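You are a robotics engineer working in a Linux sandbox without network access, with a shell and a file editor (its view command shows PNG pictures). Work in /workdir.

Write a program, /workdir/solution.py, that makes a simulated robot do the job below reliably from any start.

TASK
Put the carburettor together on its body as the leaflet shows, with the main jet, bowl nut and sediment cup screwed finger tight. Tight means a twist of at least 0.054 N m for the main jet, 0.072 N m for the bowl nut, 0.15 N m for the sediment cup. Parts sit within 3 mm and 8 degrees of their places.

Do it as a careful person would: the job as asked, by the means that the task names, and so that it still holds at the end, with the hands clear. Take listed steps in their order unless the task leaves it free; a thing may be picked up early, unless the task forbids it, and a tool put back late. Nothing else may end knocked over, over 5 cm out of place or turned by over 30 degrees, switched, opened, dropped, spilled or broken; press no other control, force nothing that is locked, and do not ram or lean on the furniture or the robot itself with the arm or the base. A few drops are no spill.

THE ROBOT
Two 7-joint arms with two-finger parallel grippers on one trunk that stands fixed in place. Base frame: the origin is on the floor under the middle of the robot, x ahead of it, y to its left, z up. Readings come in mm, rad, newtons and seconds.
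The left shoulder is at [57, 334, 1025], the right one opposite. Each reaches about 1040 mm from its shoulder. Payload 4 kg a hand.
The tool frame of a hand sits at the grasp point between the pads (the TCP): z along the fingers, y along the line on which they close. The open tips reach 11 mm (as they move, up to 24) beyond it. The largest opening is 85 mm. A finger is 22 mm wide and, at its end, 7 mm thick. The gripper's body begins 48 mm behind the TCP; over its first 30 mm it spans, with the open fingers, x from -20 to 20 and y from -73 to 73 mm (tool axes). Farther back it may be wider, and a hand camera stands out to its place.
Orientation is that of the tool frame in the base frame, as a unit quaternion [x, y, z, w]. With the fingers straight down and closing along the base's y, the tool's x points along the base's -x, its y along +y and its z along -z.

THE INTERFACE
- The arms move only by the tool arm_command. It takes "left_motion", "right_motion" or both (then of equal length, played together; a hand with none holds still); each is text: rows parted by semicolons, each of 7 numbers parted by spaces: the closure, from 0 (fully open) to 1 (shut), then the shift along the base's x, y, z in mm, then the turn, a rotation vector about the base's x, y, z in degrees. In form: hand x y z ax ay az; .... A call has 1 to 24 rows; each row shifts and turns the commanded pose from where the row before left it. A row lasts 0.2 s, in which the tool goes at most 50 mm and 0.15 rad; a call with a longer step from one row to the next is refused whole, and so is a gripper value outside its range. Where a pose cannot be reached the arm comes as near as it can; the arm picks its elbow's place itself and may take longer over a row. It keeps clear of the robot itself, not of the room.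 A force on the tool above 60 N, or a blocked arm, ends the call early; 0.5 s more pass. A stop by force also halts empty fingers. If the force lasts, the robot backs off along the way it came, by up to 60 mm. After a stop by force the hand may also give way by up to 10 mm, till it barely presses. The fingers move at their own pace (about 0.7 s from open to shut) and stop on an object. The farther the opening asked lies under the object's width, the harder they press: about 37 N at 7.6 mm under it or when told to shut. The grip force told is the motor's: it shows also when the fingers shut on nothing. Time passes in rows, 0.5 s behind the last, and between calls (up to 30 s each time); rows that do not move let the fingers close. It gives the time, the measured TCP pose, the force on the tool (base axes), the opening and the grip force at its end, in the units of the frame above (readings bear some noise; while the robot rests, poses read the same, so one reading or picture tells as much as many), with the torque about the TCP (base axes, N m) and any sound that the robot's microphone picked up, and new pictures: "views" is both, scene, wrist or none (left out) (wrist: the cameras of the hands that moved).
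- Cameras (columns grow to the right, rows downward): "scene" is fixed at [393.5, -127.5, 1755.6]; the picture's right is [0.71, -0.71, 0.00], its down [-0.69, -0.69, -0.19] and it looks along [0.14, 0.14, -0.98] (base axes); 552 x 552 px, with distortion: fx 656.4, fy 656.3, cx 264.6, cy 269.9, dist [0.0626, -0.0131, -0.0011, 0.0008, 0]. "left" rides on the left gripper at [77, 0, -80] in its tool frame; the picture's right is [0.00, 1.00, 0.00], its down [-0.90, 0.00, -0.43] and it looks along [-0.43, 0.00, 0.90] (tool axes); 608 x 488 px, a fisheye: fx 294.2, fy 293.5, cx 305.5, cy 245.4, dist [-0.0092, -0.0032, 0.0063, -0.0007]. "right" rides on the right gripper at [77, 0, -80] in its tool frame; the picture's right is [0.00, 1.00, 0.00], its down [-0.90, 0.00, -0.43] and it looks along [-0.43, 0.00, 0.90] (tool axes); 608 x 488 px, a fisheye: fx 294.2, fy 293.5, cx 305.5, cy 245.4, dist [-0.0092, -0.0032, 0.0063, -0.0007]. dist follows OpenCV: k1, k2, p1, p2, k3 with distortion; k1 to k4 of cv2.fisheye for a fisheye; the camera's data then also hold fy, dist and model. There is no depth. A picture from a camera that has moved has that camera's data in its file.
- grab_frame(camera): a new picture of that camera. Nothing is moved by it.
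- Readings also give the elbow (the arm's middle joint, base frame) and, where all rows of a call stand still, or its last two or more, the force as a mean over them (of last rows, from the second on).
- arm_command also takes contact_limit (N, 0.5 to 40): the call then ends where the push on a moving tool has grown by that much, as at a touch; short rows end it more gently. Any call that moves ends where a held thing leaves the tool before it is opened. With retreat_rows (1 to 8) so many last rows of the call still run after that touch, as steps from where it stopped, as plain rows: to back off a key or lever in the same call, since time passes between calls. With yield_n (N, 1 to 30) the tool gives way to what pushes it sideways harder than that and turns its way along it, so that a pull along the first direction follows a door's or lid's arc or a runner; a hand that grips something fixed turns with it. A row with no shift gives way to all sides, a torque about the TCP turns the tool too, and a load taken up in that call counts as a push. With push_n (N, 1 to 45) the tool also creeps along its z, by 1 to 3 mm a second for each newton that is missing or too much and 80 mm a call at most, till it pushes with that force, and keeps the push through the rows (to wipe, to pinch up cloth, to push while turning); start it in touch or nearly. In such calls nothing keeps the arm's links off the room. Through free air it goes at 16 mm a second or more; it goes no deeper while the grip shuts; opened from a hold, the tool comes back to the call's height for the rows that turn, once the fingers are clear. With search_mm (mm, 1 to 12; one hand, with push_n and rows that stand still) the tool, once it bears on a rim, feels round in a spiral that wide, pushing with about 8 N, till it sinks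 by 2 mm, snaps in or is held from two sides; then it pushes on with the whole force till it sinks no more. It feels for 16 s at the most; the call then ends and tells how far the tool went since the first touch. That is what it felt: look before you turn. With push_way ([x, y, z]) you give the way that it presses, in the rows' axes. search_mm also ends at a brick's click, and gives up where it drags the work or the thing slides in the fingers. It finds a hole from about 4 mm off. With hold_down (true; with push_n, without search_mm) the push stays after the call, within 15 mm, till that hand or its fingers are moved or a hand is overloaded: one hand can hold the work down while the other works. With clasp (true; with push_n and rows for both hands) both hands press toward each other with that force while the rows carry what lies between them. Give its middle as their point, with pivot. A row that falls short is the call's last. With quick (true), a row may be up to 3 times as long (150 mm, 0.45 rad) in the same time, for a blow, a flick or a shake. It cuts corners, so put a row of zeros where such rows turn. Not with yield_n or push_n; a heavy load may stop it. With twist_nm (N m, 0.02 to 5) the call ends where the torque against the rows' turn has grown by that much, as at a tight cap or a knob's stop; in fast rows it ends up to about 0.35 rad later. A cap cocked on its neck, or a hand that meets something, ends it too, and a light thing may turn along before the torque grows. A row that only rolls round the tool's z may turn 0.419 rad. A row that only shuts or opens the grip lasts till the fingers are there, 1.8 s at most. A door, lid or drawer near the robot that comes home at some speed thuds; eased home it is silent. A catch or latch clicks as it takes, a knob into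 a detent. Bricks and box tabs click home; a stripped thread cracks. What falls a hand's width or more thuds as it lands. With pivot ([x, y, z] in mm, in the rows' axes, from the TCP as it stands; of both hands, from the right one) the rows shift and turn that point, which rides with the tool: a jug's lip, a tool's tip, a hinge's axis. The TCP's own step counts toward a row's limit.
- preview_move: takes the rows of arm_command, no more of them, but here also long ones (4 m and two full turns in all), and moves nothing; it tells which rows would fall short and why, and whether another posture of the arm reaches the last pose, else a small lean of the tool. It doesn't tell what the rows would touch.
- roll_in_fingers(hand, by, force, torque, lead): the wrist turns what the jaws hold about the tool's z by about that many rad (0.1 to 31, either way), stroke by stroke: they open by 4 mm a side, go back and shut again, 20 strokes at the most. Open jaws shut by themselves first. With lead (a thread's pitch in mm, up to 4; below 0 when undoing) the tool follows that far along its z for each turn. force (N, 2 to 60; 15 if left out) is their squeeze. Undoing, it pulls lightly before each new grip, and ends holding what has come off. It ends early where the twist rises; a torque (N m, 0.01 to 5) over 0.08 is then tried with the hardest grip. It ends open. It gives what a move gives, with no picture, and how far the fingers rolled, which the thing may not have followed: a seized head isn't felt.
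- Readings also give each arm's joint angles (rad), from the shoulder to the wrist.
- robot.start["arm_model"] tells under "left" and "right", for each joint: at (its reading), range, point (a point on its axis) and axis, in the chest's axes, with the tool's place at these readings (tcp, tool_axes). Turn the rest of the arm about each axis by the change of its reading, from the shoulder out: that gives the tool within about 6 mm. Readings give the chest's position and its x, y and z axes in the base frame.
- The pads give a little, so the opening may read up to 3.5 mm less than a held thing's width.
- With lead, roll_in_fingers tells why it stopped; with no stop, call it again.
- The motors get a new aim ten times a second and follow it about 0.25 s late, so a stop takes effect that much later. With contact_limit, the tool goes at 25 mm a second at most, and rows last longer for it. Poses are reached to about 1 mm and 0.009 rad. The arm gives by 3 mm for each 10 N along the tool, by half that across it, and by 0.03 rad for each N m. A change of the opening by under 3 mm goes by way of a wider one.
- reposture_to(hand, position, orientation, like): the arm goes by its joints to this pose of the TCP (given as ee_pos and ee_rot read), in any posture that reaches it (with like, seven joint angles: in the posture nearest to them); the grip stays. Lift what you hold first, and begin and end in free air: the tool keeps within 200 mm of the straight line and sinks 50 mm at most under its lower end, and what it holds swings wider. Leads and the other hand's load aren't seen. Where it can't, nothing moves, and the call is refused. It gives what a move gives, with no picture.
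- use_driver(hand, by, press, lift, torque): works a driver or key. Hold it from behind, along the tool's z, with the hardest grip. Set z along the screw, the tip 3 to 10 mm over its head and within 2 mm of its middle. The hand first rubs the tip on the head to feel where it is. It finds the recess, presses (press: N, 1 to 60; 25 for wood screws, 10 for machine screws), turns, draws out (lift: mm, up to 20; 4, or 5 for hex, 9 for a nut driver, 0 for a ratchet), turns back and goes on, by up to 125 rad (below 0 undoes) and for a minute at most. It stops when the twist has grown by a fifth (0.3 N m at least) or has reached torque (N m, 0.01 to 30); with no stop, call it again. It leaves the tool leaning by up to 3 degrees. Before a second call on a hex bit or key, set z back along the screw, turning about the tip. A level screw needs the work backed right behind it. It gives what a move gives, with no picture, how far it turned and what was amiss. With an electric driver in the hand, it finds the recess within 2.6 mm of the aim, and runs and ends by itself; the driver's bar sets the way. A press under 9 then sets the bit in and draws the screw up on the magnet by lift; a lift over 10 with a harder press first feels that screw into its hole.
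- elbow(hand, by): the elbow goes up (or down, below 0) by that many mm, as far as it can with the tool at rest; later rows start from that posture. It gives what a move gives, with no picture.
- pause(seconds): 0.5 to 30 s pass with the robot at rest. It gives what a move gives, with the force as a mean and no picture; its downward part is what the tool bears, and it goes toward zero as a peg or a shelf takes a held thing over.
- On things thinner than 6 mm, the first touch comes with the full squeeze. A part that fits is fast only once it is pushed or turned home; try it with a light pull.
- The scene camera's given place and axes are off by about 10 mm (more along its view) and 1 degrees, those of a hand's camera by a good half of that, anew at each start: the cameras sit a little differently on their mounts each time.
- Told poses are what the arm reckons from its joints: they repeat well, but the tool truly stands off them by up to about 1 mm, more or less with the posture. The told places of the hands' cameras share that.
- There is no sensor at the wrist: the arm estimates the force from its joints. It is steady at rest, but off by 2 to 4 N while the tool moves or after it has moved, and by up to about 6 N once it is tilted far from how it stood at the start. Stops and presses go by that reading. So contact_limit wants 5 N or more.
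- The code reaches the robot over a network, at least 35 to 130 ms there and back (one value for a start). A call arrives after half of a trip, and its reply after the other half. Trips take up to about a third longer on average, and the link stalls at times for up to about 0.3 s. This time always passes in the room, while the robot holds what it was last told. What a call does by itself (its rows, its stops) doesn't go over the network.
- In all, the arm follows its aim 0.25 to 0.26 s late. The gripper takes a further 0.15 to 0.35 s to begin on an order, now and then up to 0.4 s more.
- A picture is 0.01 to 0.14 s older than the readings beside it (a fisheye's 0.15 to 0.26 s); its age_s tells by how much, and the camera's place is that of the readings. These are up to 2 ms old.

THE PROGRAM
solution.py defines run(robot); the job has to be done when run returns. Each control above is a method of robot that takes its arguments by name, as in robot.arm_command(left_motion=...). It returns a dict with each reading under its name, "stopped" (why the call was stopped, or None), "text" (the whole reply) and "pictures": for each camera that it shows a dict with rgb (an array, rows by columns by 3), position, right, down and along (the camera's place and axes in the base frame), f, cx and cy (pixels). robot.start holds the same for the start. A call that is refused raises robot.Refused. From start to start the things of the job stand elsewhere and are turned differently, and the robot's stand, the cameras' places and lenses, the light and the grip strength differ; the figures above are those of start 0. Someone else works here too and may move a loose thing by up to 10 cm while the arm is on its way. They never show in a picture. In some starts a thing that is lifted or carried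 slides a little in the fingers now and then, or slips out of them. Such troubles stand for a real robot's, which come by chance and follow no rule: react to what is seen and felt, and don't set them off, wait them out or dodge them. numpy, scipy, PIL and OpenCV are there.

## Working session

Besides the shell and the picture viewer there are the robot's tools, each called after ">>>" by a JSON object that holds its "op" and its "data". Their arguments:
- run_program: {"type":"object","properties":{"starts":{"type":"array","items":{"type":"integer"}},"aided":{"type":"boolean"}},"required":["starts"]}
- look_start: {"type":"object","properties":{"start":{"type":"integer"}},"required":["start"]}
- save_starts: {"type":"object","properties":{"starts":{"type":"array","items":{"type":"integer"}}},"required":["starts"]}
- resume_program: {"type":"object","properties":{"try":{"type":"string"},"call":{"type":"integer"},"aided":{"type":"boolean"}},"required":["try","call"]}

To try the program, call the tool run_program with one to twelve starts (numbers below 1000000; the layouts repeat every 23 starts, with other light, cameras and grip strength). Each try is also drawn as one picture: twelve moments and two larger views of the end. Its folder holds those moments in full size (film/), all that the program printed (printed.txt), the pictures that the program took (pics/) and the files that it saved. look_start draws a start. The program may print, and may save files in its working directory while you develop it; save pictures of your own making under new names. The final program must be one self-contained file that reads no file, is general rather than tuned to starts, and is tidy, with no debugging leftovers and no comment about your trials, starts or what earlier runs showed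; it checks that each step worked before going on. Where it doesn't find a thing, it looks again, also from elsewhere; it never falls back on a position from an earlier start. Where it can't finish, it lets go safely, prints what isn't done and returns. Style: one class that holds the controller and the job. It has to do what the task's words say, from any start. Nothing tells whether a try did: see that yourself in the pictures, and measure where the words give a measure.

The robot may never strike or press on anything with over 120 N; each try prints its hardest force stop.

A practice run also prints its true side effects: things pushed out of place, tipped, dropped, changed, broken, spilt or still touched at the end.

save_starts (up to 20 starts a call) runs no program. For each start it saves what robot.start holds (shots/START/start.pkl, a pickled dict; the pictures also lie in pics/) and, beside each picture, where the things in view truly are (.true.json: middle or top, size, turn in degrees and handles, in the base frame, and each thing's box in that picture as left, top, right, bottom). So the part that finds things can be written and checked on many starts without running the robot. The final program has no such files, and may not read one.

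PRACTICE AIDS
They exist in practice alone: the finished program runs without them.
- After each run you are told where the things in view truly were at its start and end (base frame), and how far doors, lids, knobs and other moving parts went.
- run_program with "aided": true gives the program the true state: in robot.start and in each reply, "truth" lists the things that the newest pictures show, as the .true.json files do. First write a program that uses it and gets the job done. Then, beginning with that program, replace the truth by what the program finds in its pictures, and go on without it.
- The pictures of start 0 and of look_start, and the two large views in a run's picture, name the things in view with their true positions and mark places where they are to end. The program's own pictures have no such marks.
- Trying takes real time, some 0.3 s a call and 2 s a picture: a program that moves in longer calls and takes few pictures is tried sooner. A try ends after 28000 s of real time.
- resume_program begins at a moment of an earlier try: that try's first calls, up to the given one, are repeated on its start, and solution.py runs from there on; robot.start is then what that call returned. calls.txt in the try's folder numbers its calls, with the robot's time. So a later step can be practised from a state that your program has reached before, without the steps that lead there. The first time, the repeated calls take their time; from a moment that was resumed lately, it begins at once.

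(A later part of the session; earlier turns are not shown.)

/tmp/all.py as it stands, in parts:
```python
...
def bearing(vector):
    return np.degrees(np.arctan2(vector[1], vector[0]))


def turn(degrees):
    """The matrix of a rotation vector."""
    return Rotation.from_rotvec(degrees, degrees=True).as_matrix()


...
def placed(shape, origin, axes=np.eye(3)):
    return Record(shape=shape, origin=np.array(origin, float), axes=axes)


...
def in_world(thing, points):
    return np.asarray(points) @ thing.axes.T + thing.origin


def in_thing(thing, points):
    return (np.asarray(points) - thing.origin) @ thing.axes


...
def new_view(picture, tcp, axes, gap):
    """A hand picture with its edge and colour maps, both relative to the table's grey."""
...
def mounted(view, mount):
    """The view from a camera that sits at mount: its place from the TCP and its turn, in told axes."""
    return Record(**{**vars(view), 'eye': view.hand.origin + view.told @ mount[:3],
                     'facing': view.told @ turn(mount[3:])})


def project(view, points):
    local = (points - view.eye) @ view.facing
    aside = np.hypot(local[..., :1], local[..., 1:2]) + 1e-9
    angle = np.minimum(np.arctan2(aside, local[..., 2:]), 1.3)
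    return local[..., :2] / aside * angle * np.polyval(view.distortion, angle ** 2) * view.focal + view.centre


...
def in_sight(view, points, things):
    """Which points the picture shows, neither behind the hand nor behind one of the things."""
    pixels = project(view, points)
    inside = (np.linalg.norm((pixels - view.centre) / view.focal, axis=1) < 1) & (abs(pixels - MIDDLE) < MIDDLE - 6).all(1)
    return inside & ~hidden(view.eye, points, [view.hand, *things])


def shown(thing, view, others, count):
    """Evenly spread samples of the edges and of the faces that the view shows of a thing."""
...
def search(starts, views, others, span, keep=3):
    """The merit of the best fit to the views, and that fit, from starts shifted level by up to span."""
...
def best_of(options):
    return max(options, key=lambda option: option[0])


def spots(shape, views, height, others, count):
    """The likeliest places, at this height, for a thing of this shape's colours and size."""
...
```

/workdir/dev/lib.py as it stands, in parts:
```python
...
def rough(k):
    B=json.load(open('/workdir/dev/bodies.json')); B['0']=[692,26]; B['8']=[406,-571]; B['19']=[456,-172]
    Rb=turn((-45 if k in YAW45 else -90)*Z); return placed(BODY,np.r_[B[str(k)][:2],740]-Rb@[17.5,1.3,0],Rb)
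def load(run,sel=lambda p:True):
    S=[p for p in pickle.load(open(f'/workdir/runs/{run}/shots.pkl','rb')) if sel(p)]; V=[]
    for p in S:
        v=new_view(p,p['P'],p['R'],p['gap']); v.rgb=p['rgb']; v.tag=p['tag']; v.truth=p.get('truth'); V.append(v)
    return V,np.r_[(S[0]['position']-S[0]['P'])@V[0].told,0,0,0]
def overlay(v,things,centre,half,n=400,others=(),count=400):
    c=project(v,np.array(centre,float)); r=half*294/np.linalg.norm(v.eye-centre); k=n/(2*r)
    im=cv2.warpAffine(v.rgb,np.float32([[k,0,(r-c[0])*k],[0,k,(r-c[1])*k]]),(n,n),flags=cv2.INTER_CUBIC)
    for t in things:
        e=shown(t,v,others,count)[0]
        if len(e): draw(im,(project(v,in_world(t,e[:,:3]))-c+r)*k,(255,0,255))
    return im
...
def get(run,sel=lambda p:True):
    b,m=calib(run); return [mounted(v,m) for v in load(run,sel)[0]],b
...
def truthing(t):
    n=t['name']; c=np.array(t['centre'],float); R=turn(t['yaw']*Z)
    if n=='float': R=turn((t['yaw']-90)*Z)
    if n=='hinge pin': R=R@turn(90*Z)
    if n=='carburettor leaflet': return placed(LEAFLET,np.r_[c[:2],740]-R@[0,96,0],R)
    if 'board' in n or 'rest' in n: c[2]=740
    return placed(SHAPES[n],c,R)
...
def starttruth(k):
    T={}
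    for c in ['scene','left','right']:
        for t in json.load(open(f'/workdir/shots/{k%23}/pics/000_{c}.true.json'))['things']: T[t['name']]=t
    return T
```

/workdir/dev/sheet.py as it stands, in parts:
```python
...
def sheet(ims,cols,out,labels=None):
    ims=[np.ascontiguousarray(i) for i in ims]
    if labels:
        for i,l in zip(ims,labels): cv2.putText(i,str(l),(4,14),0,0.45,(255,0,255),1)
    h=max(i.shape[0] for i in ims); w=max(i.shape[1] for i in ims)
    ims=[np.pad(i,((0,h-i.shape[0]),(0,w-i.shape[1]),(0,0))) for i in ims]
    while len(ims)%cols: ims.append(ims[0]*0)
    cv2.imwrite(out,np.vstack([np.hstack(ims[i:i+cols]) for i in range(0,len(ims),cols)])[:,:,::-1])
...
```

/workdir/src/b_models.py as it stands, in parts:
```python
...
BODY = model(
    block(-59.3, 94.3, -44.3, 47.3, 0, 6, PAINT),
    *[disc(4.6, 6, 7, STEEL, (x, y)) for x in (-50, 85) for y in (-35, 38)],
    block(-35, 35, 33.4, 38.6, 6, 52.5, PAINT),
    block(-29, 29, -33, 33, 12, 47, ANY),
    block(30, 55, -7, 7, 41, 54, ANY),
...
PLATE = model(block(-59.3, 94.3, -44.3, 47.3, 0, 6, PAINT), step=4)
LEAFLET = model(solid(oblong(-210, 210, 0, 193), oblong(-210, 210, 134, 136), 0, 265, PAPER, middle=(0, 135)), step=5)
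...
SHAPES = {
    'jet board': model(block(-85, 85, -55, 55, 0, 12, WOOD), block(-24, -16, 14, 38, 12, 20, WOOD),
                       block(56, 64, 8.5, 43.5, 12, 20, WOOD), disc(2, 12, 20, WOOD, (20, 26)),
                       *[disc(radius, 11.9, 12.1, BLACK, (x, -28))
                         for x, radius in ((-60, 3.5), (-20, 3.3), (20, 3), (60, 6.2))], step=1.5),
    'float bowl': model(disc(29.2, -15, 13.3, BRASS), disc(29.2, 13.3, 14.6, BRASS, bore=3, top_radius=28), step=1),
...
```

```bash
cd /workdir && grep -v '^   #' runs/029_start13/log.txt | cut -c1-170 | head -90; cat dev/sheet.py | head -32
```

```text
> touch_post
> look_over
> look_over
> look_over
> look_over
> look_over
= fit 0.14 jet board at [ 740.67 -253.21  740.24] tilt 0 | err [ 284.7 -298.2   -9.8] true tilt 0
= fit 0.34 jet board at [462.84  51.42 740.28] tilt 0 | err [ 6.8  6.4 -9.7] true tilt 0
= fit -0.05 jet board at [553.55 -92.46 740.26] tilt 0 | err [  97.6 -137.5   -9.7] true tilt 0
= fit 0.02 jet board at [880.57  30.3  740.25] tilt 0 | err [424.6 -14.7  -9.7] true tilt 0
= fit -0.10 jet board at [951.02 -42.59 740.25] tilt 0 | err [495.  -87.6  -9.7] true tilt 0
= fit 0.43 float bowl at [ 616.51 -150.26  755.24] tilt 0 | err [-0.5 -0.3  0.2] true tilt 0
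= fit 0.25 float bowl at [ 784.15 -268.7   755.25] tilt 0 | err [ 167.2 -118.7    0.3] true tilt 0
= fit -0.00 float bowl at [576.48  83.83 755.25] tilt 0 | err [-40.5 233.8   0.3] true tilt 0
= fit -0.02 float bowl at [ 569.9  -104.    755.26] tilt 0 | err [-47.1  46.    0.3] true tilt 0
= fit 0.14 float bowl at [919.27  52.8  755.26] tilt 0 | err [302.3 202.8   0.3] true tilt 0
= fit 0.00 float bowl at [896.29 -57.49 755.25] tilt 0 | err [279.3  92.5   0.3] true tilt 0
= fit 0.11 float bowl at [997.32 -33.38 755.26] tilt 0 | err [380.3 116.6   0.3] true tilt 0
= fit -0.05 float bowl at [900.14  -5.84 755.26] tilt 0 | err [283.1 144.2   0.3] true tilt 0
= fit 0.57 seal board at [ 782.57 -270.65  740.34] tilt 0 | err [-0.4 -0.7 -8.7] true tilt 0
= fit 0.52 notched rest at [563.46 -90.64 740.26] tilt 0 | err [-0.5 -0.6 -6.7] true tilt 0
= fit 0.19 notched rest at [ 784.57 -267.77  740.26] tilt 0 | err [ 220.6 -177.8   -6.7] true tilt 0
= fit 0.21 notched rest at [ 777.47 -275.48  740.26] tilt 0 | err [ 213.5 -185.5   -6.7] true tilt 0
= fit 0.00 notched rest at [914.85 -67.18 740.26] tilt 0 | err [350.9  22.8  -6.7] true tilt 0
= fit -0.13 notched rest at [ 705.54 -120.63  740.26] tilt 0 | err [141.5 -30.6  -6.7] true tilt 0
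= fit -0.02 notched rest at [859.87  25.5  740.26] tilt 0 | err [295.9 115.5  -6.7] true tilt 0
= fit 0.00 notched rest at [ 769.17 -265.68  740.25] tilt 0 | err [ 205.2 -175.7   -6.7] true tilt 0
= fit -0.09 notched rest at [891.12 -32.46 740.26] tilt 0 | err [327.1  57.5  -6.7] true tilt 0
= fit 0.05 float at [ 755.86 -400.5   748.05] tilt 0 | err [ 185.9 -486.5    0.1] true tilt 0
= fit 0.13 float at [854.61 -57.32 748.05] tilt 0 | err [ 284.6 -143.3    0.1] true tilt 0
= fit 0.11 float at [898.62 -93.76 748.05] tilt 0 | err [ 328.6 -179.8    0.1] true tilt 0
= fit -0.02 float at [589.63 -24.13 748.05] tilt 0 | err [  19.6 -110.1    0.1] true tilt 0
= fit 0.08 float at [995.67 -78.4  748.05] tilt 0 | err [ 425.7 -164.4    0.1] true tilt 0
= fit 0.15 float at [965.74 -22.24 748.05] tilt 0 | err [ 395.7 -108.2    0.1] true tilt 0
= fit 0.22 float at [863.47  79.63 748.05] tilt 0 | err [293.5  -6.4   0.1] true tilt 0
= fit -0.02 float at [835.68 -86.76 748.05] tilt 0 | err [ 265.7 -172.8    0.1] true tilt 0
= fit 0.57 bowl seal at [ 782.7 -270.3  759.4] tilt 0 | err [-0.3 -0.3  0.4] true tilt 0
= fit 0.00 cup seal at [392.19  65.91 741.06] tilt 0 | err [-124.8   46.9  -19.9] true tilt 0
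= fit 0.04 cup seal at [906.74 -66.98 741.06] tilt 0 | err [389.7 -86.  -19.9] true tilt 0
= fit 0.00 cup seal at [ 705.06 -118.74  741.06] tilt 0 | err [ 188.1 -137.7  -19.9] true tilt 0
= fit -0.04 cup seal at [894.34 -36.31 741.05] tilt 0 | err [377.3 -55.3 -19.9] true tilt 0
= fit 0.00 cup seal at [917.35  52.32 741.06] tilt 0 | err [400.4  33.3 -19.9] true tilt 0
= fit -0.04 cup seal at [893.08 -21.54 741.06] tilt 0 | err [376.1 -40.5 -19.9] true tilt 0
= fit -0.03 cup seal at [574.37  86.37 741.05] tilt 0 | err [ 57.4  67.4 -19.9] true tilt 0
= fit -0.11 cup seal at [927.05 -57.81 741.06] tilt 0 | err [410.1 -76.8 -19.9] true tilt 0
= fit 0.00 fibre washer at [448.31   8.89 740.86] tilt 0 | err [-12.7 -68.1 -20.1] true tilt 0
= fit 0.05 fibre washer at [ 699.42 -120.87  740.86] tilt 0 | err [ 238.4 -197.9  -20.1] true tilt 0
= fit -0.04 fibre washer at [ 649.52 -112.35  740.86] tilt 0 | err [ 188.5 -189.3  -20.1] true tilt 0
= fit -0.01 fibre washer at [572.21  86.78 740.86] tilt 0 | err [111.2   9.8 -20.1] true tilt 0
= fit 0.05 fibre washer at [384.27 152.38 740.86] tilt 0 | err [-76.7  75.4 -20.1] true tilt 0
= fit -0.03 fibre washer at [802.26 -69.74 740.86] tilt 0 | err [ 341.3 -146.7  -20.1] true tilt 0
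= fit 0.06 fibre washer at [ 775.61 -276.56  750.9 ] tilt 0 | err [ 314.6 -353.6  -10.1] true tilt 0
= fit -0.04 fibre washer at [836.13 -90.77 740.85] tilt 0 | err [ 375.1 -167.8  -20.1] true tilt 0
= fit 0.39 hinge pin at [563.21 -91.   755.25] tilt 0 | err [-0.8 -1.   0.3] true tilt 15
= fit 0.40 sediment cup at [ 760.31 -375.37  756.78] tilt 0 | err [ 0.3 -0.4  0.8] true tilt 0
= fit -0.00 main jet at [ 697.11 -125.46  754.25] tilt 0 | err [ 313.1 -274.5    0.3] true tilt 0
= fit 0.02 main jet at [571.28  84.25 754.26] tilt 0 | err [187.3 -64.8   0.3] true tilt 0
= fit 0.23 main jet at [383.43 149.12 754.25] tilt 0 | err [-0.6  0.1  0.2] true tilt 0
= fit 0.05 main jet at [897.38 -64.35 754.25] tilt 0 | err [ 513.4 -213.4    0.3] true tilt 0
= fit -0.05 main jet at [ 647.18 -109.93  754.26] tilt 0 | err [ 263.2 -258.9    0.3] true tilt 0
= fit -0.04 main jet at [891.52 -21.06 751.87] tilt 39 | err [ 507.5 -170.1   -2.1] true tilt 0
= fit -0.02 main jet at [833.79 -93.72 754.26] tilt 0 | err [ 449.8 -242.7    0.3] true tilt 0
= fit -0.02 main jet at [796.81 -67.77 754.25] tilt 0 | err [ 412.8 -216.8    0.3] true tilt 0
= fit 0.09 fuel strainer at [552.92  80.93 746.13] tilt 90 | err [223.9 -14.1  -4.9] true tilt 0
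= fit 0.10 fuel strainer at [591.32 -22.34 752.42] tilt 48 | err [ 262.3 -117.3    1.4] true tilt 0
= fit 0.17 fuel strainer at [867.06 -49.71 751.25] tilt 0 | err [ 538.1 -144.7    0.3] true tilt 0
= fit 0.12 fuel strainer at [815.6   17.82 752.09] tilt 41 | err [486.6 -77.2   1.1] true tilt 0
= fit 0.00 fuel strainer at [ 745.22 -187.4   746.13] tilt 90 | err [ 416.2 -282.4   -4.9] true tilt 0
= fit 0.14 fuel strainer at [861.37 -29.18 751.9 ] tilt 42 | err [ 532.4 -124.2    0.9] true tilt 0
= fit 0.20 fuel strainer at [838.71 -14.48 751.25] tilt 0 | err [ 509.7 -109.5    0.3] true tilt 0
= fit 0.04 fuel strainer at [ 649.01 -115.72  746.13] tilt 90 | err [ 320.  -210.7   -4.9] true tilt 0
= fit 0.26 bowl nut at [567.42  70.13 745.76] tilt 0 | err [-22.6  95.1   0.8] true tilt 0
= fit 0.39 bowl nut at [590.25 -25.5  745.76] tilt 0 | err [ 0.2 -0.5  0.8] true tilt 0
= fit 0.25 emulsion tube at [ 695.63 -124.51  750.07] tilt 0 | err [-0.4 -0.5  0.1] true tilt 0
= fit 0.06 emulsion tube at [569.75  98.18 743.14] tilt 90 | err [-126.3  222.2   -6.9] true tilt 0
= fit 0.07 emulsion tube at [912.08 -70.45 750.07] tilt 0 | err [216.1  53.6   0.1] true tilt 0
= fit 0.05 emulsion tube at [ 653.08 -110.22  743.14] tilt 90 | err [-42.9  13.8  -6.9] true tilt 0
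= fit 0.07 emulsion tube at [798.15 -66.8  750.05] tilt 0 | err [102.1  57.2   0.1] true tilt 0
= fit 0.02 emulsion tube at [887.26 -23.84 751.96] tilt 48 | err [191.3 100.2   2. ] true tilt 0
= fit 0.03 emulsion tube at [569.76  74.21 743.13] tilt 90 | err [-126.2  198.2   -6.9] true tilt 0
= fit 0.04 emulsion tube at [856.08 -58.75 743.14] tilt 90 | err [160.1  65.3  -6.9] true tilt 0
= fit 0.23 float needle at [566.29  70.76 748.25] tilt 35 | err [-180.7  256.8   -1.7] true tilt 0
= fit 0.28 float needle at [ 747.08 -185.78  750.27] tilt 0 | err [0.1 0.2 0.3] true tilt 0
= fit 0.31 float needle at [835.36 -47.18 748.68] tilt 41 | err [ 88.4 138.8  -1.3] true tilt 0
= fit 0.23 float needle at [969.92 -41.91 742.95] tilt 90 | err [222.9 144.1  -7. ] true tilt 0
= fit 0.23 float needle at [566.32  70.72 748.29] tilt 35 | err [-180.7  256.7   -1.7] true tilt 0
= fit 0.33 float needle at [ 901.94 -111.19  742.97] tilt 90 | err [154.9  74.8  -7. ] true tilt 0
= fit 0.17 float needle at [957.24 -24.76 742.95] tilt 90 | err [210.2 161.2  -7.1] true tilt 0
= fit 0.19 float needle at [930.39 -89.71 750.25] tilt 0 | err [183.4  96.3   0.2] true tilt 0
= survey [678.75 -35.58 740.26] [   3.54  -28.18 -115.94   -0.23    0.67    0.45] table 740.26 missing ['cup seal', 'fibre washer']
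import sys,pickle,cv2,numpy as np
def sheet(ims,cols,out,labels=None):
    ims=[np.ascontiguousarray(i) for i in ims]
    if labels:
        for i,l in zip(ims,labels): cv2.putText(i,str(l),(4,14),0,0.45,(255,0,255),1)
    h=max(i.shape[0] for i in ims); w=max(i.shape[1] for i in ims)
    ims=[np.pad(i,((0,h-i.shape[0]),(0,w-i.shape[1]),(0,0))) for i in ims]
    while len(ims)%cols: ims.append(ims[0]*0)
    cv2.imwrite(out,np.vstack([np.hstack(ims[i:i+cols]) for i in range(0,len(ims),cols)])[:,:,::-1])
def zoom(im,c,r,k):
    M=np.float32([[k,0,(r-c[0])*k],[0,k,(r-c[1])*k]]); return cv2.warpAffine(im,M,(int(2*r*k),int(2*r*k)),flags=cv2.INTER_CUBIC)
from base import *
def virtual(p,target,half,n=600,up=(0,0,1)):
    "pinhole crop looking at target, half = half width in mm at the target"
    t=np.array(p['position'],float); z=np.array(target)-t; D=np.linalg.norm(z); z/=D
    x=np.cross(z,up); 
    if np.linalg.norm(x)<0.05: x=np.cross(z,(1,0,0))
    x/=np.linalg.norm(x); y=np.cross(z,x)
    a=(np.arange(n)-n/2+.5)/n*2*half
    G=np.array(target)+a[None,:,None]*x+a[:,None,None]*y
    m=project(p,G).astype(np.float32)
    im=cv2.remap(p['rgb'],m[...,0],m[...,1],cv2.INTER_CUBIC)
    def pr(X):
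        d=np.asarray(X,float)-t; s=D/(d@z); return np.stack([(d@x*s/half+1)*n/2-.5,(d@y*s/half+1)*n/2-.5],-1)
    return im,pr
def draw(im,uv,col=(255,0,0)):
    for u in np.reshape(uv,(-1,2)):
        if np.isfinite(u).all() and abs(u).max()<5000: cv2.circle(im,(int(u[0]*16),int(u[1]*16)),12,col,-1,cv2.LINE_AA,4)
def ortho(p,c,z,half,n=600):
    a=(np.arange(n)-n/2+.5)/n*2*half
    G=np.stack(np.broadcast_arrays(c[0]-a[:,None],c[1]-a[None,:],z+0.),-1); m=project(p,G).astype(np.float32)
    return cv2.remap(p['rgb'],m[...,0],m[...,1],cv2.INTER_CUBIC)
```

```bash
cd /workdir/dev && cat >> lib.py <<'E'
RUNS=[r for r in RUNS if r<'029']
SH={**SHAPES,'body':BODY,'leaflet':LEAFLET}
def meta(run,sel=lambda p:True,mount=None):
    M=pickle.load(open(f'/workdir/runs/{run}/meta.pkl','rb')); V=[]
    for p in M:
        if not sel(p): continue
        p['rgb']=cv2.imread(f"/workdir/runs/{run}/pics/{p['n']-p.get('n0',0):03d}_right.png")[:,:,::-1].copy()
        v=mounted(new_view(p,p['P'],p['R'],p['gap']),M[-1]['mount'] if mount is None else mount); v.rgb=p['rgb']; v.p=p; v.n=p['n']
        v.things={k:placed(SH[k],*t) for k,t in p.get('things',{}).items()}; V.append(v)
    return V
def whole(v,things,count=600):
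    im=v.rgb.copy()
    for t in things:
        e=shown(t,v,things,count)[0]
        for u in project(v,in_world(t,e[:,:3])).round().astype(int): im[u[1],u[0]]=(255,0,255)
    return im
E
cat > t1.py <<'E'
from lib import *
M=pickle.load(open('/workdir/runs/029_start13/meta.pkl','rb')); print([(p['n'],p['stack'].split('/')[-2:]) for p in M[:14]]); print(sorted(os.listdir('/workdir/runs/029_start13/pics'))[6:34:2])
V=meta('029_start13',lambda p:p['n']<52)
T=V[-1].things; print(T['leaflet'].origin, starttruth(13)['carburettor leaflet'], truthing(starttruth(13)['carburettor leaflet']).origin)
sheet([whole(v,list(T.values())) for v in V if 'look_over' in v.p['stack'] or v.n<6][:6],3,'/workdir/v/a.png')
E
python3 t1.py
```

```text
[(6, ['run', 'run']), (9, ['run', 'run']), (12, ['run', 'survey']), (15, ['run', 'survey']), (18, ['run', 'survey']), (21, ['run', 'survey']), (24, ['run', 'survey']), (27, ['run', 'survey']), (37, ['survey', 'look_over']), (40, ['survey', 'look_over']), (43, ['survey', 'look_over']), (46, ['survey', 'look_over']), (49, ['survey', 'look_over']), (53, ['locate', 'look_closely'])]
['008_right.json', '012_right.json', '016_right.json', '020_right.json', '024_right.json', '028_right.json', '032_right.json', '036_right.json', '049_right.json', '052_right.json', '056_right.json', '060_right.json', '063_right.json', '068_right.json'][ WARN:0@0.583] global loadsave.cpp:275 findDecoder imread_('/workdir/runs/029_start13/pics/006_right.png'): can't open/read file: check file path/integrity
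Traceback (most recent call last):
  File "/workdir/dev/t1.py", line 3, in <module>
    V=meta('029_start13',lambda p:p['n']<52)
  File "/workdir/dev/lib.py", line 58, in meta
    p['rgb']=cv2.imread(f"/workdir/runs/{run}/pics/{p['n']-p.get('n0',0):03d}_right.png")[:,:,::-1].copy()
             ~~~~~~~~~~~~~~~~~~~~~~~~~~~~~~~~~~~~~~~~~~~~~~~~~~~~~~~~~~~~~~~~~~~~~~~~~~~~^^^^^^^^^^
TypeError: 'NoneType' object is not subscriptable
```

```bash
cd /workdir/dev && python3 - <<'E'
s=open('lib.py').read()
s=s.replace("""    for p in M:
        if not sel(p): continue
        p['rgb']=cv2.imread(f"/workdir/runs/{run}/pics/{p['n']-p.get('n0',0):03d}_right.png")[:,:,::-1].copy()""","""    F=sorted(glob.glob(f'/workdir/runs/{run}/pics/*_right.png'),key=lambda f:int(os.path.basename(f).split('_')[0]))[-len(M):]
    for p,f in zip(M,F):
        if not sel(p): continue
        p['rgb']=cv2.imread(f)[:,:,::-1].copy()""")
open('lib.py','w').write(s)
E
ls /workdir/runs/029_start13/pics/*_right.png | wc -l; python3 -c "
import pickle;print(len(pickle.load(open('/workdir/runs/029_start13/meta.pkl','rb'))))"; sed -i 's/^M=pickle.*//; s/or v.n<6/or v.n<7/' t1.py; python3 t1.py
```

```text
38
37Traceback (most recent call last):
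  File "/workdir/dev/t1.py", line 4, in <module>
    T=V[-1].things; print(T['leaflet'].origin, starttruth(13)['carburettor leaflet'], truthing(starttruth(13)['carburettor leaflet']).origin)
                                               ~~~~~~~~~~~~~~^^^^^^^^^^^^^^^^^^^^^^^
KeyError: 'carburettor leaflet'
```

```bash
cd /workdir/dev && cat > t1.py <<'E'
from lib import *
V=meta('029_start13',lambda p:p['n']<52)
T=V[-1].things; L=V[-1].p['truth']['carburettor leaflet']; print(T['leaflet'].origin,bearing(T['leaflet'].axes[:,0]), L, truthing(L).origin, V[0].things['leaflet'].origin if 'leaflet' in V[0].things else 0,V[1].things['leaflet'].origin)
sheet([whole(v,list(T.values())) for v in V if 'look_over' in v.p['stack'] or v.n==9][:6],3,'/workdir/v/a.png')
E
python3 t1.py
```

```text
[570.58  84.72 740.25] -44.3900399444444 {'name': 'carburettor leaflet', 'centre': [824.0, 97.0, 873.0], 'size': [420.0, 193.0, 265.0], 'yaw': -45.0, 'tilt': 0, 'foot_top_z': [740.0, 1005.0]} [756.12  29.12 740.  ] 0 [555.47  87.07 740.  ]
```

```bash
cd /workdir/dev && cat > t2.py <<'E'
from lib import *
for k in range(23):
    T=starttruth(k)
    if 'carburettor leaflet' in T: print(k,in_thing(rough(k),truthing(T['carburettor leaflet']).origin).round(0),end='; ')
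E
python3 t2.py
```

```text
0 [17. 97.  0.]; 2 [16. 91.  0.]; 4 [16. 93.  0.]; 5 [26. 66.  0.]; 6 [53. 83.  0.]; 7 [-67.  73.   0.]; 8 [17. 93.  0.]; 9 [-63.  73.   0.]; 11 [-31.  99.   0.]; 12 [71. 83.  0.]; 15 [42. 68.  0.]; 16 [16. 93.  0.]; 18 [ 5. 84.  0.]; 19 [ 15. 144.   0.]; 20 [129.  85.   0.]; 21 [15. 94.  0.]; 22 [-98.  88.   0.]; 
```

View /workdir/v/a.png

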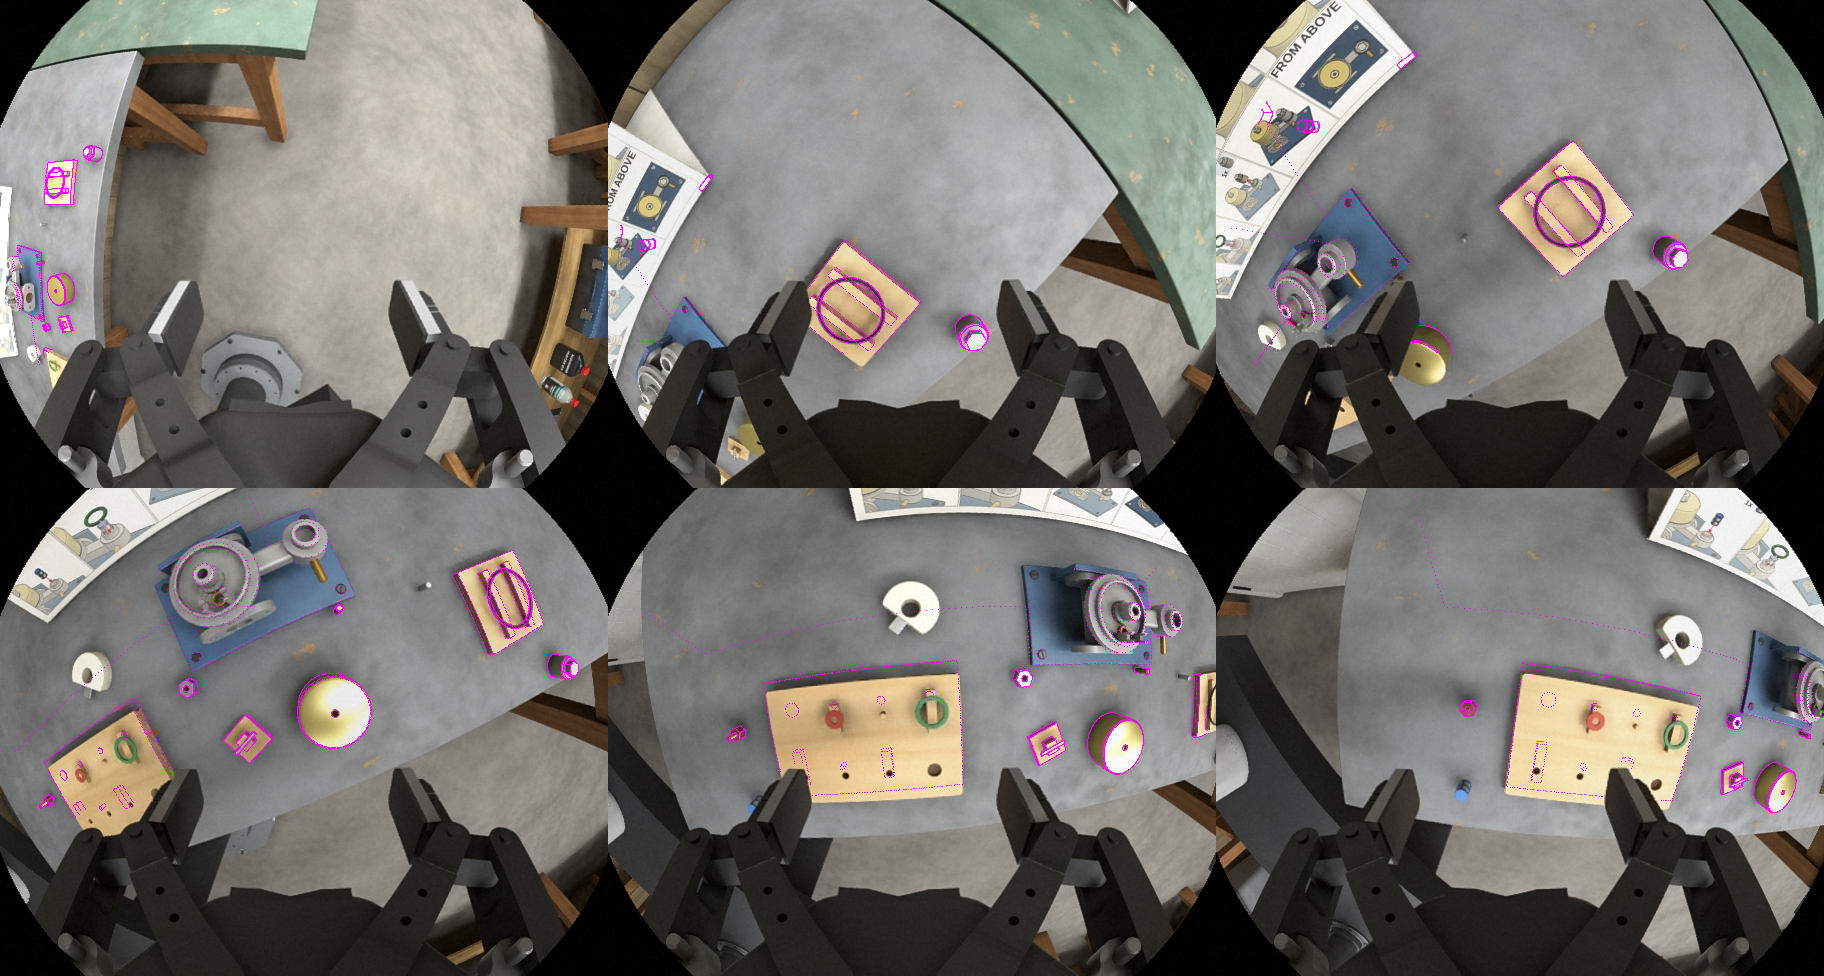

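```bash
cd /workdir/dev && ls ../runs/003_start0 ../runs/028_start0 | head -20; grep -h -i 'force\|grip' ../runs/003_start0/printed.txt | head -5; grep -h 'g 0\.\|g -0' ../runs/029_*/log.txt | cut -c1-120 | sed -n '1p;9p'; cat > t1.py <<'E'
from lib import *
ims=[]
for run in '029_start13','029_start18':
  V=meta(run,lambda p:'survey' not in p['stack'] and p['n']<12,mount=np.r_[pickle.load(open(f'/workdir/runs/{run}/meta.pkl','rb'))[0]['mount']])
  for v in V:
    attitudes = [turn(way * Z) for way in range(0, 360, 15)]
    fits = [search([placed(BODY, point - axes @ [17, 0, 6], axes) for axes in attitudes], [v], [], 50, 5) for point in spots(PLATE, [v], 746, [], 4)]
    print(run,v.n,[(round(f[0],2),f[1].origin.round(),round(bearing(f[1].axes[:,0]))) for f in fits])
    ims.append(whole(v,[best_of(fits)[1]]))
sheet(ims,3,'/workdir/v/a.png')
E
python3 t1.py
```

```text
../runs/003_start0:
calls.txt
film
film.png
pics
printed.txt
solution.py

../runs/028_start0:
cal.pkl
calls.txt
film
film.png
log.txt
pics
printed.txt
shots.pkl
solution.py
left_wrist_force: [0.5, -0.3, 0.3]
left_finger_force: 0.1
right_wrist_force: [0.3, -0.2, -0.3]
right_finger_force: 0.1
left_wrist_force: [0.1, -0.2, 0.5]
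   #28 53 arm_c 1  [679.  -71.7 878. ] [173.7 -10.2] F [-1.9  2.9 -0.3] Tz -0.03 g 0.0 16.1 right joints allow a turn ab
   #29 54 arm_c 1  [ 509.2 -405.4  848.8] [0.2 0.2] F [ 0.9 -0.2  0.8] Tz -0.08 g 0.0 15.6 right joints allow a turn abo
029_start13 6 [(np.float64(0.28), array([680., -31., 740.]), -44), (np.float64(-0.01), array([314., 120., 740.]), 123)]
029_start13 9 [(np.float64(0.3), array([683., -41., 740.]), -45)]
029_start18 6 [(np.float64(0.41), array([ 508., -410.,  740.]), -91), (np.float64(0.41), array([ 508., -411.,  740.]), -91), (np.float64(0.16), array([ 878., -215.,  740.]), -107), (np.float64(0.04), array([ 643., -534.,  740.]), 89)]
```

```bash
cd /workdir && grep -h ' cl ' runs/029_*/log.txt | wc -l;  grep -h ' cl ' runs/029_*/log.txt | grep stopped | sed 's/right joints allow[^|]*//' | cut -c1-200; cut -c1-230 runs/029_start18/log.txt | sed 's/right joints allow.*//' | awk '/insert float needle/,/CHECKPOINT float bowl/' | grep -v 'pause' | cut -c1-150 | awk '/insert/,/seated/'
```

```text
46
   #30 56 arm_c 6 cl [ 509.3 -405.3  844.2] [0.2 0.2] F [ 1.2 -0.7 -0.1] Tz 0.0 g 0.0 15.2 | stopped in row 6 (right hand): the force on the tool changed by as much as was asked; the commanded pose
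   #232 468 arm_c 5 cl [ 478.7 -405.9  838.9] [2.3 0. ] F [-0.2  0.4  0.1] Tz -0.05 g 26.1 20.6 | stopped in row 5 (right hand): the force on the tool changed by as much as was asked; the commanded po
   #346 634 arm_c 3 cl [ 506.8 -404.8  859.1] [ 0.  -1.3] F [-0.9  0.5  0.4] Tz 0.07 g 58.5 20.6 | stopped in row 3 (right hand): the force on the tool changed by as much as was asked; the commanded p
   #361 646 arm_c 13 cl [ 505.4 -404.6  852.3] [ 0.  -2.8] F [ 3.2 -1.3 -2.8] Tz -0.15 g 58.1 20.5 | stopped in row 3 (right hand): the force on the tool changed by as much as was asked; the commanded
   #378 659 arm_c 13 cl [ 505.8 -404.4  851.9] [-0.2 -1.6] F [-0.7  0.2  0.8] Tz -0.08 g 58.1 19.8 | stopped in row 3 (right hand): the force on the tool changed by as much as was asked; the commanded
   #387 667 arm_c 13 cl [ 505.9 -405.   852.1] [ 0.3 -0.6] F [-0.4 -0.6  0.3] Tz -0.01 g 58.1 20.2 | stopped in row 4 (right hand): the force on the tool changed by as much as was asked; the commanded
   #394 672 arm_c 13 cl [ 505.6 -404.8  852.1] [-0.2 -0.6] F [0.5 0.4 0.4] Tz 0.06 g 58.1 19.8 | stopped in row 4 (right hand): the force on the tool changed by as much as was asked; the commanded pos
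   #400 677 arm_c 13 cl [ 505.4 -405.1  852.1] [-0.2 -1.9] F [-0.5 -0.3  0.7] Tz -0.04 g 58.1 19.9 | stopped in row 4 (right hand): the force on the tool changed by as much as was asked; the commanded
> insert float needle
   #153 359 arm_c 11  [ 486.9 -406.6  868.1] [ 0.2 -1. ] F [-0.4 -1.9  0. ] Tz -0.03 g 5.5 19.0 
= see_grip [ 3.71  0.26 27.55] [-0.7 -0.3] merit 0.25 float needle at [ 489.61 -407.01  840.39] tilt 1 | err [ 0.6 -1.   0.4] true tilt 1
   #156 362 arm_c 8 cl [ 486.2 -405.5  853.8] [ 0.2 -0.8] F [ 0.9 -0.1  1.3] Tz -0.13 g 5.5 19.2 
= see_grip [ 4.05  0.27 27.56] [-0.5 -0.3] merit 0.08 float needle at [ 490.02 -405.74  826.5 ] tilt 0 | err [ 1.  -0.7  0.5] true tilt 1
   #159 365 arm_c 4 cl [ 486.  -405.1  847.5] [-0.3 -0.7] F [1.1 0.  0.4] Tz -0.08 g 5.5 19.1 
   #160 366 arm_c 1  [ 486.  -404.8  847.2] [-0.2 -0.6] F [0.5 0.1 0.5] Tz -0.09 g 10.1 0.1 
   #161 368 arm_c 6  [ 486.  -404.7  882.4] [-0.2 -0.5] F [ 0.2 -1.3 -1.8] Tz -0.1 g 10.1 0.0 
> seated float needle
> insert float
   #188 410 arm_c 17  [ 504.5 -405.8  878.4] [-21.6   2. ] F [-1.   0.6 -0.1] Tz -0.16 g 45.6 18.5 
= see_grip [-0.32  0.29 18.34] [0.3 0. ] merit 0.50 float at [ 504.78 -406.32  860.46] tilt 2 | err [-0.2 -0.3  0.5] true tilt 2
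   #191 413 arm_c 8 cl [ 505.6 -403.9  864.4] [-21.6  -0.3] F [-0.8 -0.6 -1.2] Tz 0.04 g 45.6 18.3 
= see_grip [-0.3   0.51 18.35] [-0.1  0.1] merit 0.50 float at [ 504.72 -404.84  845.55] tilt 0 | err [-0.3 -0.8 -0.4] true tilt 1
   #194 416 arm_c 4 cl [ 505.3 -404.8  858.2] [-21.1   0.3] F [-0.6 -1.   0.1] Tz -0.05 g 45.6 18.5 
   #195 417 arm_c 1  [ 505.4 -404.4  858.4] [-20.6   0.8] F [-1.4 -1.   0.1] Tz -0.08 g 45.6 18.8 
   #196 417 arm_c 1  [ 505.4 -404.6  858.4] [-20.6   0.8] F [-1.6 -0.8 -0.7] Tz -0.04 g 45.6 18.4 
   #197 421 arm_c 14 cl [ 505.8 -405.1  832.8] [-20.6   0.8] F [-0.3 -0.4  4.5] Tz -0.09 g 45.6 18.7 
   #198 422 arm_c 1  [ 505.9 -404.9  831.4] [-20.6   0.8] F [-0.5 -0.8  0.1] Tz -0.13 g 53.4 0.0 
   #199 424 arm_c 6  [ 505.7 -405.   866.6] [-20.6   0.8] F [-0.7 -0.1 -2.2] Tz -0.1 g 53.8 0.0 
> seated float
> insert hinge pin
   #225 460 arm_c 9  [ 481.2 -405.6  866. ] [0.5 0.1] F [-1.5  0.4  0.6] Tz 0.02 g 26.1 20.9 
= see_grip [ 5.88 -0.   19.72] [ 0.  -0.1] merit 0.42 hinge pin at [ 487.22 -405.49  846.79] tilt 0 | err [-0.8 -0.5 -0.2] true tilt 15
   #228 464 arm_c 8 cl [ 479.7 -404.9  852.5] [1.8 0.3] F [-1.6 -0.5  0.3] Tz -0.05 g 26.1 20.8 
= see_grip [ 5.9   0.   19.72] [ 0.1 -0.1] merit 0.29 hinge pin at [ 485.22 -405.07  832.51] tilt 0 | err [-0.8 -0.1  0.5] true tilt 14
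   #231 466 arm_c 4 cl [ 479.2 -405.6  845.8] [2.3 0. ] F [-1.  -0.4  0.7] Tz -0.1 g 26.1 20.9 
   #232 468 arm_c 5 cl [ 478.7 -405.9  838.9] [2.3 0. ] F [-0.2  0.4  0.1] Tz -0.05 g 26.1 20.6 
   #233 469 arm_c 1  [ 479.4 -405.2  838.9] [2.3 0. ] F [-0.1 -0.9  0.3] Tz 0.0 g 33.9 0.0 
   #234 471 arm_c 6  [ 479.2 -405.8  873.6] [2.3 0.1] F [ 0.4 -0.9 -2.6] Tz -0.14 g 33.9 0.0 
> seated hinge pin
> insert bowl seal
   #260 518 arm_c 12  [ 506.  -433.   869.3] [ 0.  -0.5] F [ 0.1 -1.5 -0.2] Tz -0.06 g 4.3 18.0 
= see_grip [ -0.24 -27.15  21.36] [-0.2 -0. ] merit 0.54 bowl seal at [ 505.64 -406.09  848.28] tilt 0 | err [-0.4 -0.1 -0.7] true tilt 2
   #263 521 arm_c 8 cl [ 505.2 -433.5  855.7] [-0.1 -0.2] F [ 0.1  0.7 -0.5] Tz -0.09 g 4.3 18.2 
= see_grip [ -0.36 -27.32  21.32] [0.4 0.2] merit 0.55 bowl seal at [ 504.65 -405.25  834.24] tilt 1 | err [-0.3 -0.3 -0.8] true tilt 2
   #266 524 arm_c 4 cl [ 505.3 -432.8  849.2] [0.5 0.2] F [-0.6  0.3  0.1] Tz 0.01 g 4.3 18.3 
   #267 524 arm_c 1  [ 505.4 -432.8  849.2] [0.5 0.2] F [-0.9  0.6  0.9] Tz 0.03 g 4.3 18.7 
   #268 525 arm_c 1  [ 505.7 -432.3  848.5] [0.5 0.2] F [-0.5 -0.5  0.3] Tz -0.1 g 4.3 18.0 
   #269 526 arm_c 1  [ 505.9 -432.7  848.8] [ 0.5 -0.5] F [-1.3 -1.1 -0.7] Tz -0.1 g 4.3 18.4 
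   #270 527 arm_c 1  [ 506.2 -432.4  848.7] [ 0.3 -0.9] F [-0.8 -0.5 -0.9] Tz -0.05 g 4.3 18.2 
   #271 528 arm_c 1  [ 504.6 -432.3  848.7] [ 0.3 -0.9] F [ 0.2 -0.4 -0.3] Tz -0.06 g 4.3 18.6 
   #272 528 arm_c 1  [ 504.8 -431.8  849. ] [0.3 1.4] F [-0.5  0.5 -0.3] Tz -0.04 g 4.3 18.1 
   #273 529 arm_c 1  [ 505.7 -433.1  849.3] [0.3 1.4] F [-1.6  0.4 -1.1] Tz 0.0 g 4.3 18.3 
   #274 530 arm_c 1  [ 505.6 -432.4  848.4] [ 0.3 -0.3] F [ 0.5 -0.5  0.1] Tz -0.12 g 4.3 18.2 
   #275 531 arm_c 1  [ 505.6 -433.3  848.5] [0.1 0.2] F [-0.6  1.   0.2] Tz 0.02 g 4.3 18.1 
   #276 532 arm_c 1  [ 505.1 -432.9  849.4] [0.1 0.2] F [ 0.1  0.4 -1.2] Tz -0.1 g 4.3 18.3 
   #277 532 arm_c 1  [ 505.3 -433.   849.5] [0.  0.6] F [ 0.2  0.6 -1.6] Tz -0.11 g 4.3 18.2 
   #278 533 arm_c 1 cl [ 505.4 -432.9  847.3] [0.  0.6] F [-0.7 -1.1  0. ] Tz -0.05 g 4.3 18.3 
   #279 534 arm_c 1  [ 505.4 -432.9  847.4] [0.  0.6] F [-1.1 -1.2  0.3] Tz -0.06 g 8.2 0.1 
   #280 536 arm_c 6  [ 504.7 -432.8  882.7] [0.  0.6] F [-0.9 -0.6 -3.5] Tz -0.12 g 8.2 0.0 
> seated bowl seal
```

```bash
cd /workdir && grep -h -o 'fingers rolled.*' runs/0[012]*/log.txt runs/0[012]*/printed.txt 2>/dev/null | cut -c1-220 | sort | uniq -c | sort -rn | head -30; grep -h -i -A2 'fingers rolled' runs/0[012]*/printed.txt | grep -i 'stopped' | sort | uniq -c | head; grep -n 'roll_in' old/*.py runs/02[0-6]*/solution.py | cut -c1-220 | head
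```

```text
      5 fingers rolled: 0.035 | strokes: 2 | stopped: the twist at the wrist rose to the torque asked for
      4 fingers rolled: 1.501 | strokes: 2
      4 fingers rolled: 0.995 | strokes: 2
      3 fingers rolled: 6.283 | strokes: 3
      2 fingers rolled: 16.406 | strokes: 6
      2 fingers rolled: 12.566 | strokes: 5
      2 fingers rolled: 11.938 | strokes: 6 | stopped: the twist at the wrist rose to the torque asked for
      1 fingers rolled: 8.308 | strokes: 5 | stopped: the twist at the wrist rose to the torque asked for
      1 fingers rolled: 5.061 | strokes: 4 | stopped: it turns too hard, or the strokes slip, at about 0.11 N m
      1 fingers rolled: 15.708 | strokes: 6
      1 fingers rolled: 0.995 | strokes: 3
runs/020_start18/solution.py:15:        x.r=robot.roll_in_fingers(hand='right',by=31,force=15,torque=0.12,lead=0.8); x.say(); t=x.r['text']; x.pic('rolled',[N])
runs/022_start18/solution.py:11:        x.r=robot.roll_in_fingers(hand='right',by=6.28,force=25,torque=0.22,lead=1.5); x.say(); t=x.r['text']; x.pic('rolled',[N])
runs/022_start18/solution.py:14:        x.r=robot.roll_in_fingers(hand='right',by=1,force=25,torque=tq,lead=1.5); print(tq); x.say(); x.pic('rolled',[N])
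```

```bash
cd /workdir && sed -n 8,16p runs/022_start18/solution.py | cut -c1-200; grep -h -B1 'fingers rolled' runs/022_start18/printed.txt runs/022_start18/log.txt 2>/dev/null | cut -c1-260 | head -40; cat dev/drops.txt
```

```text
    x.pick(L['cup'],-40,10,44,16,N)
    x.over(p,0); x.to(p,100,0); x.fine(p); x.down(18); x.fine(p); x.down(14); x.pic('down',[N])
    for i in range(5):
        x.r=robot.roll_in_fingers(hand='right',by=6.28,force=25,torque=0.22,lead=1.5); x.say(); t=x.r['text']; x.pic('rolled',[N])
        if 'stopped' in t: break
    for tq in (0.22,0.3,0.4,0.6,0.9):
        x.r=robot.roll_in_fingers(hand='right',by=1,force=25,torque=tq,lead=1.5); print(tq); x.say(); x.pic('rolled',[N])
   TRUE sediment cup [505.0, -473.0, 823.0] 79.0 0 [806.0, 839.0]
   TEXT: fingers rolled: 6.283 | strokes: 3
--
   TRUE sediment cup [505.0, -473.0, 821.0] 78.0 0 [805.0, 838.0]
   TEXT: fingers rolled: 6.283 | strokes: 3
--
   TRUE sediment cup [505.0, -473.0, 820.0] 78.0 0 [804.0, 837.0]
   TEXT: fingers rolled: 6.283 | strokes: 3
--
   TRUE sediment cup [505.0, -473.0, 819.0] 77.0 0 [802.0, 835.0]
   TEXT: fingers rolled: 0.035 | strokes: 2 | stopped: the twist at the wrist rose to the torque asked for
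--
0.22
   TEXT: fingers rolled: 0.995 | strokes: 3
--
0.3
   TEXT: fingers rolled: 0.995 | strokes: 2
--
0.4
   TEXT: fingers rolled: 0.995 | strokes: 2
--
0.6
   TEXT: fingers rolled: 0.995 | strokes: 2
--
0.9
   TEXT: fingers rolled: 0.995 | strokes: 2
[0.6 0. ]
exact 29 miss [0.06 0.03 0.57] [0.8  0.92 0.23]
293 at [485.7, -404.7, 848.3] psi -0.2 lean 1.2 F [0.8, -0.5, 0.2] T [0.13, 0.18, -0.07] gap 0.0 0.2 
298 up [486.4, -404.8, 884.3] psi 59.9 lean 0.3 F [0.5, 0.4, -1.2] T [-0.15, 0.03, -0.02] gap 14.0 0.1 
   TRUE float needle [351.0, -424.0, 743.0] -57.0 90 [740.0, 746.0]
[-0.6  0. ]
exact 29 miss [-0.13 -0.17  0.29] [-0.11 -0.11  0.34]
293 at [485.0, -405.5, 848.2] psi -0.3 lean 0.6 F [-0.1, -0.4, 0.0] T [0.17, -0.02, -0.11] gap 0.0 0.1 
298 up [485.4, -405.2, 884.1] psi 59.9 lean 0.1 F [-0.4, 1.0, -1.8] T [-0.15, -0.07, -0.09] gap 14.0 0.0 
   TRUE float needle [351.0, -424.0, 743.0] -57.0 90 [740.0, 746.0]
[ 0.  -0.8]
exact 17 miss [-0.09 -0.01 -0.25] [0.11 0.69 0.23]
283 at [485.0, -406.0, 847.5] psi -0.2 lean 0.7 F [0.6, -0.1, -1.3] T [0.03, 0.04, -0.09] gap 0.0 0.1 
289 up [485.9, -406.5, 884.2] psi 59.9 lean 0.2 F [-1.0, -1.0, -2.3] T [0.11, -0.19, -0.17] gap 14.0 0.1 
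   TRUE float needle [351.0, -424.0, 743.0] -57.0 90 [740.0, 746.0]
```

```bash
cd /workdir/dev && cat > t1.py <<'E'
from lib import *
V=meta('029_start18',lambda p:p['part'] in('float','float bowl'))
ims=[]
for v in V:
    n=v.p['part']; c=v.p['truth'][n]['centre']
    if in_sight(v,np.array([c],float)+[0,0,10],[])[0] or v.p['held']: ims.append(overlay(v,[],c,40,300))
sheet(ims[:18],6,'/workdir/v/a.png')
E
python3 t1.py
```

```text
(no output)
```

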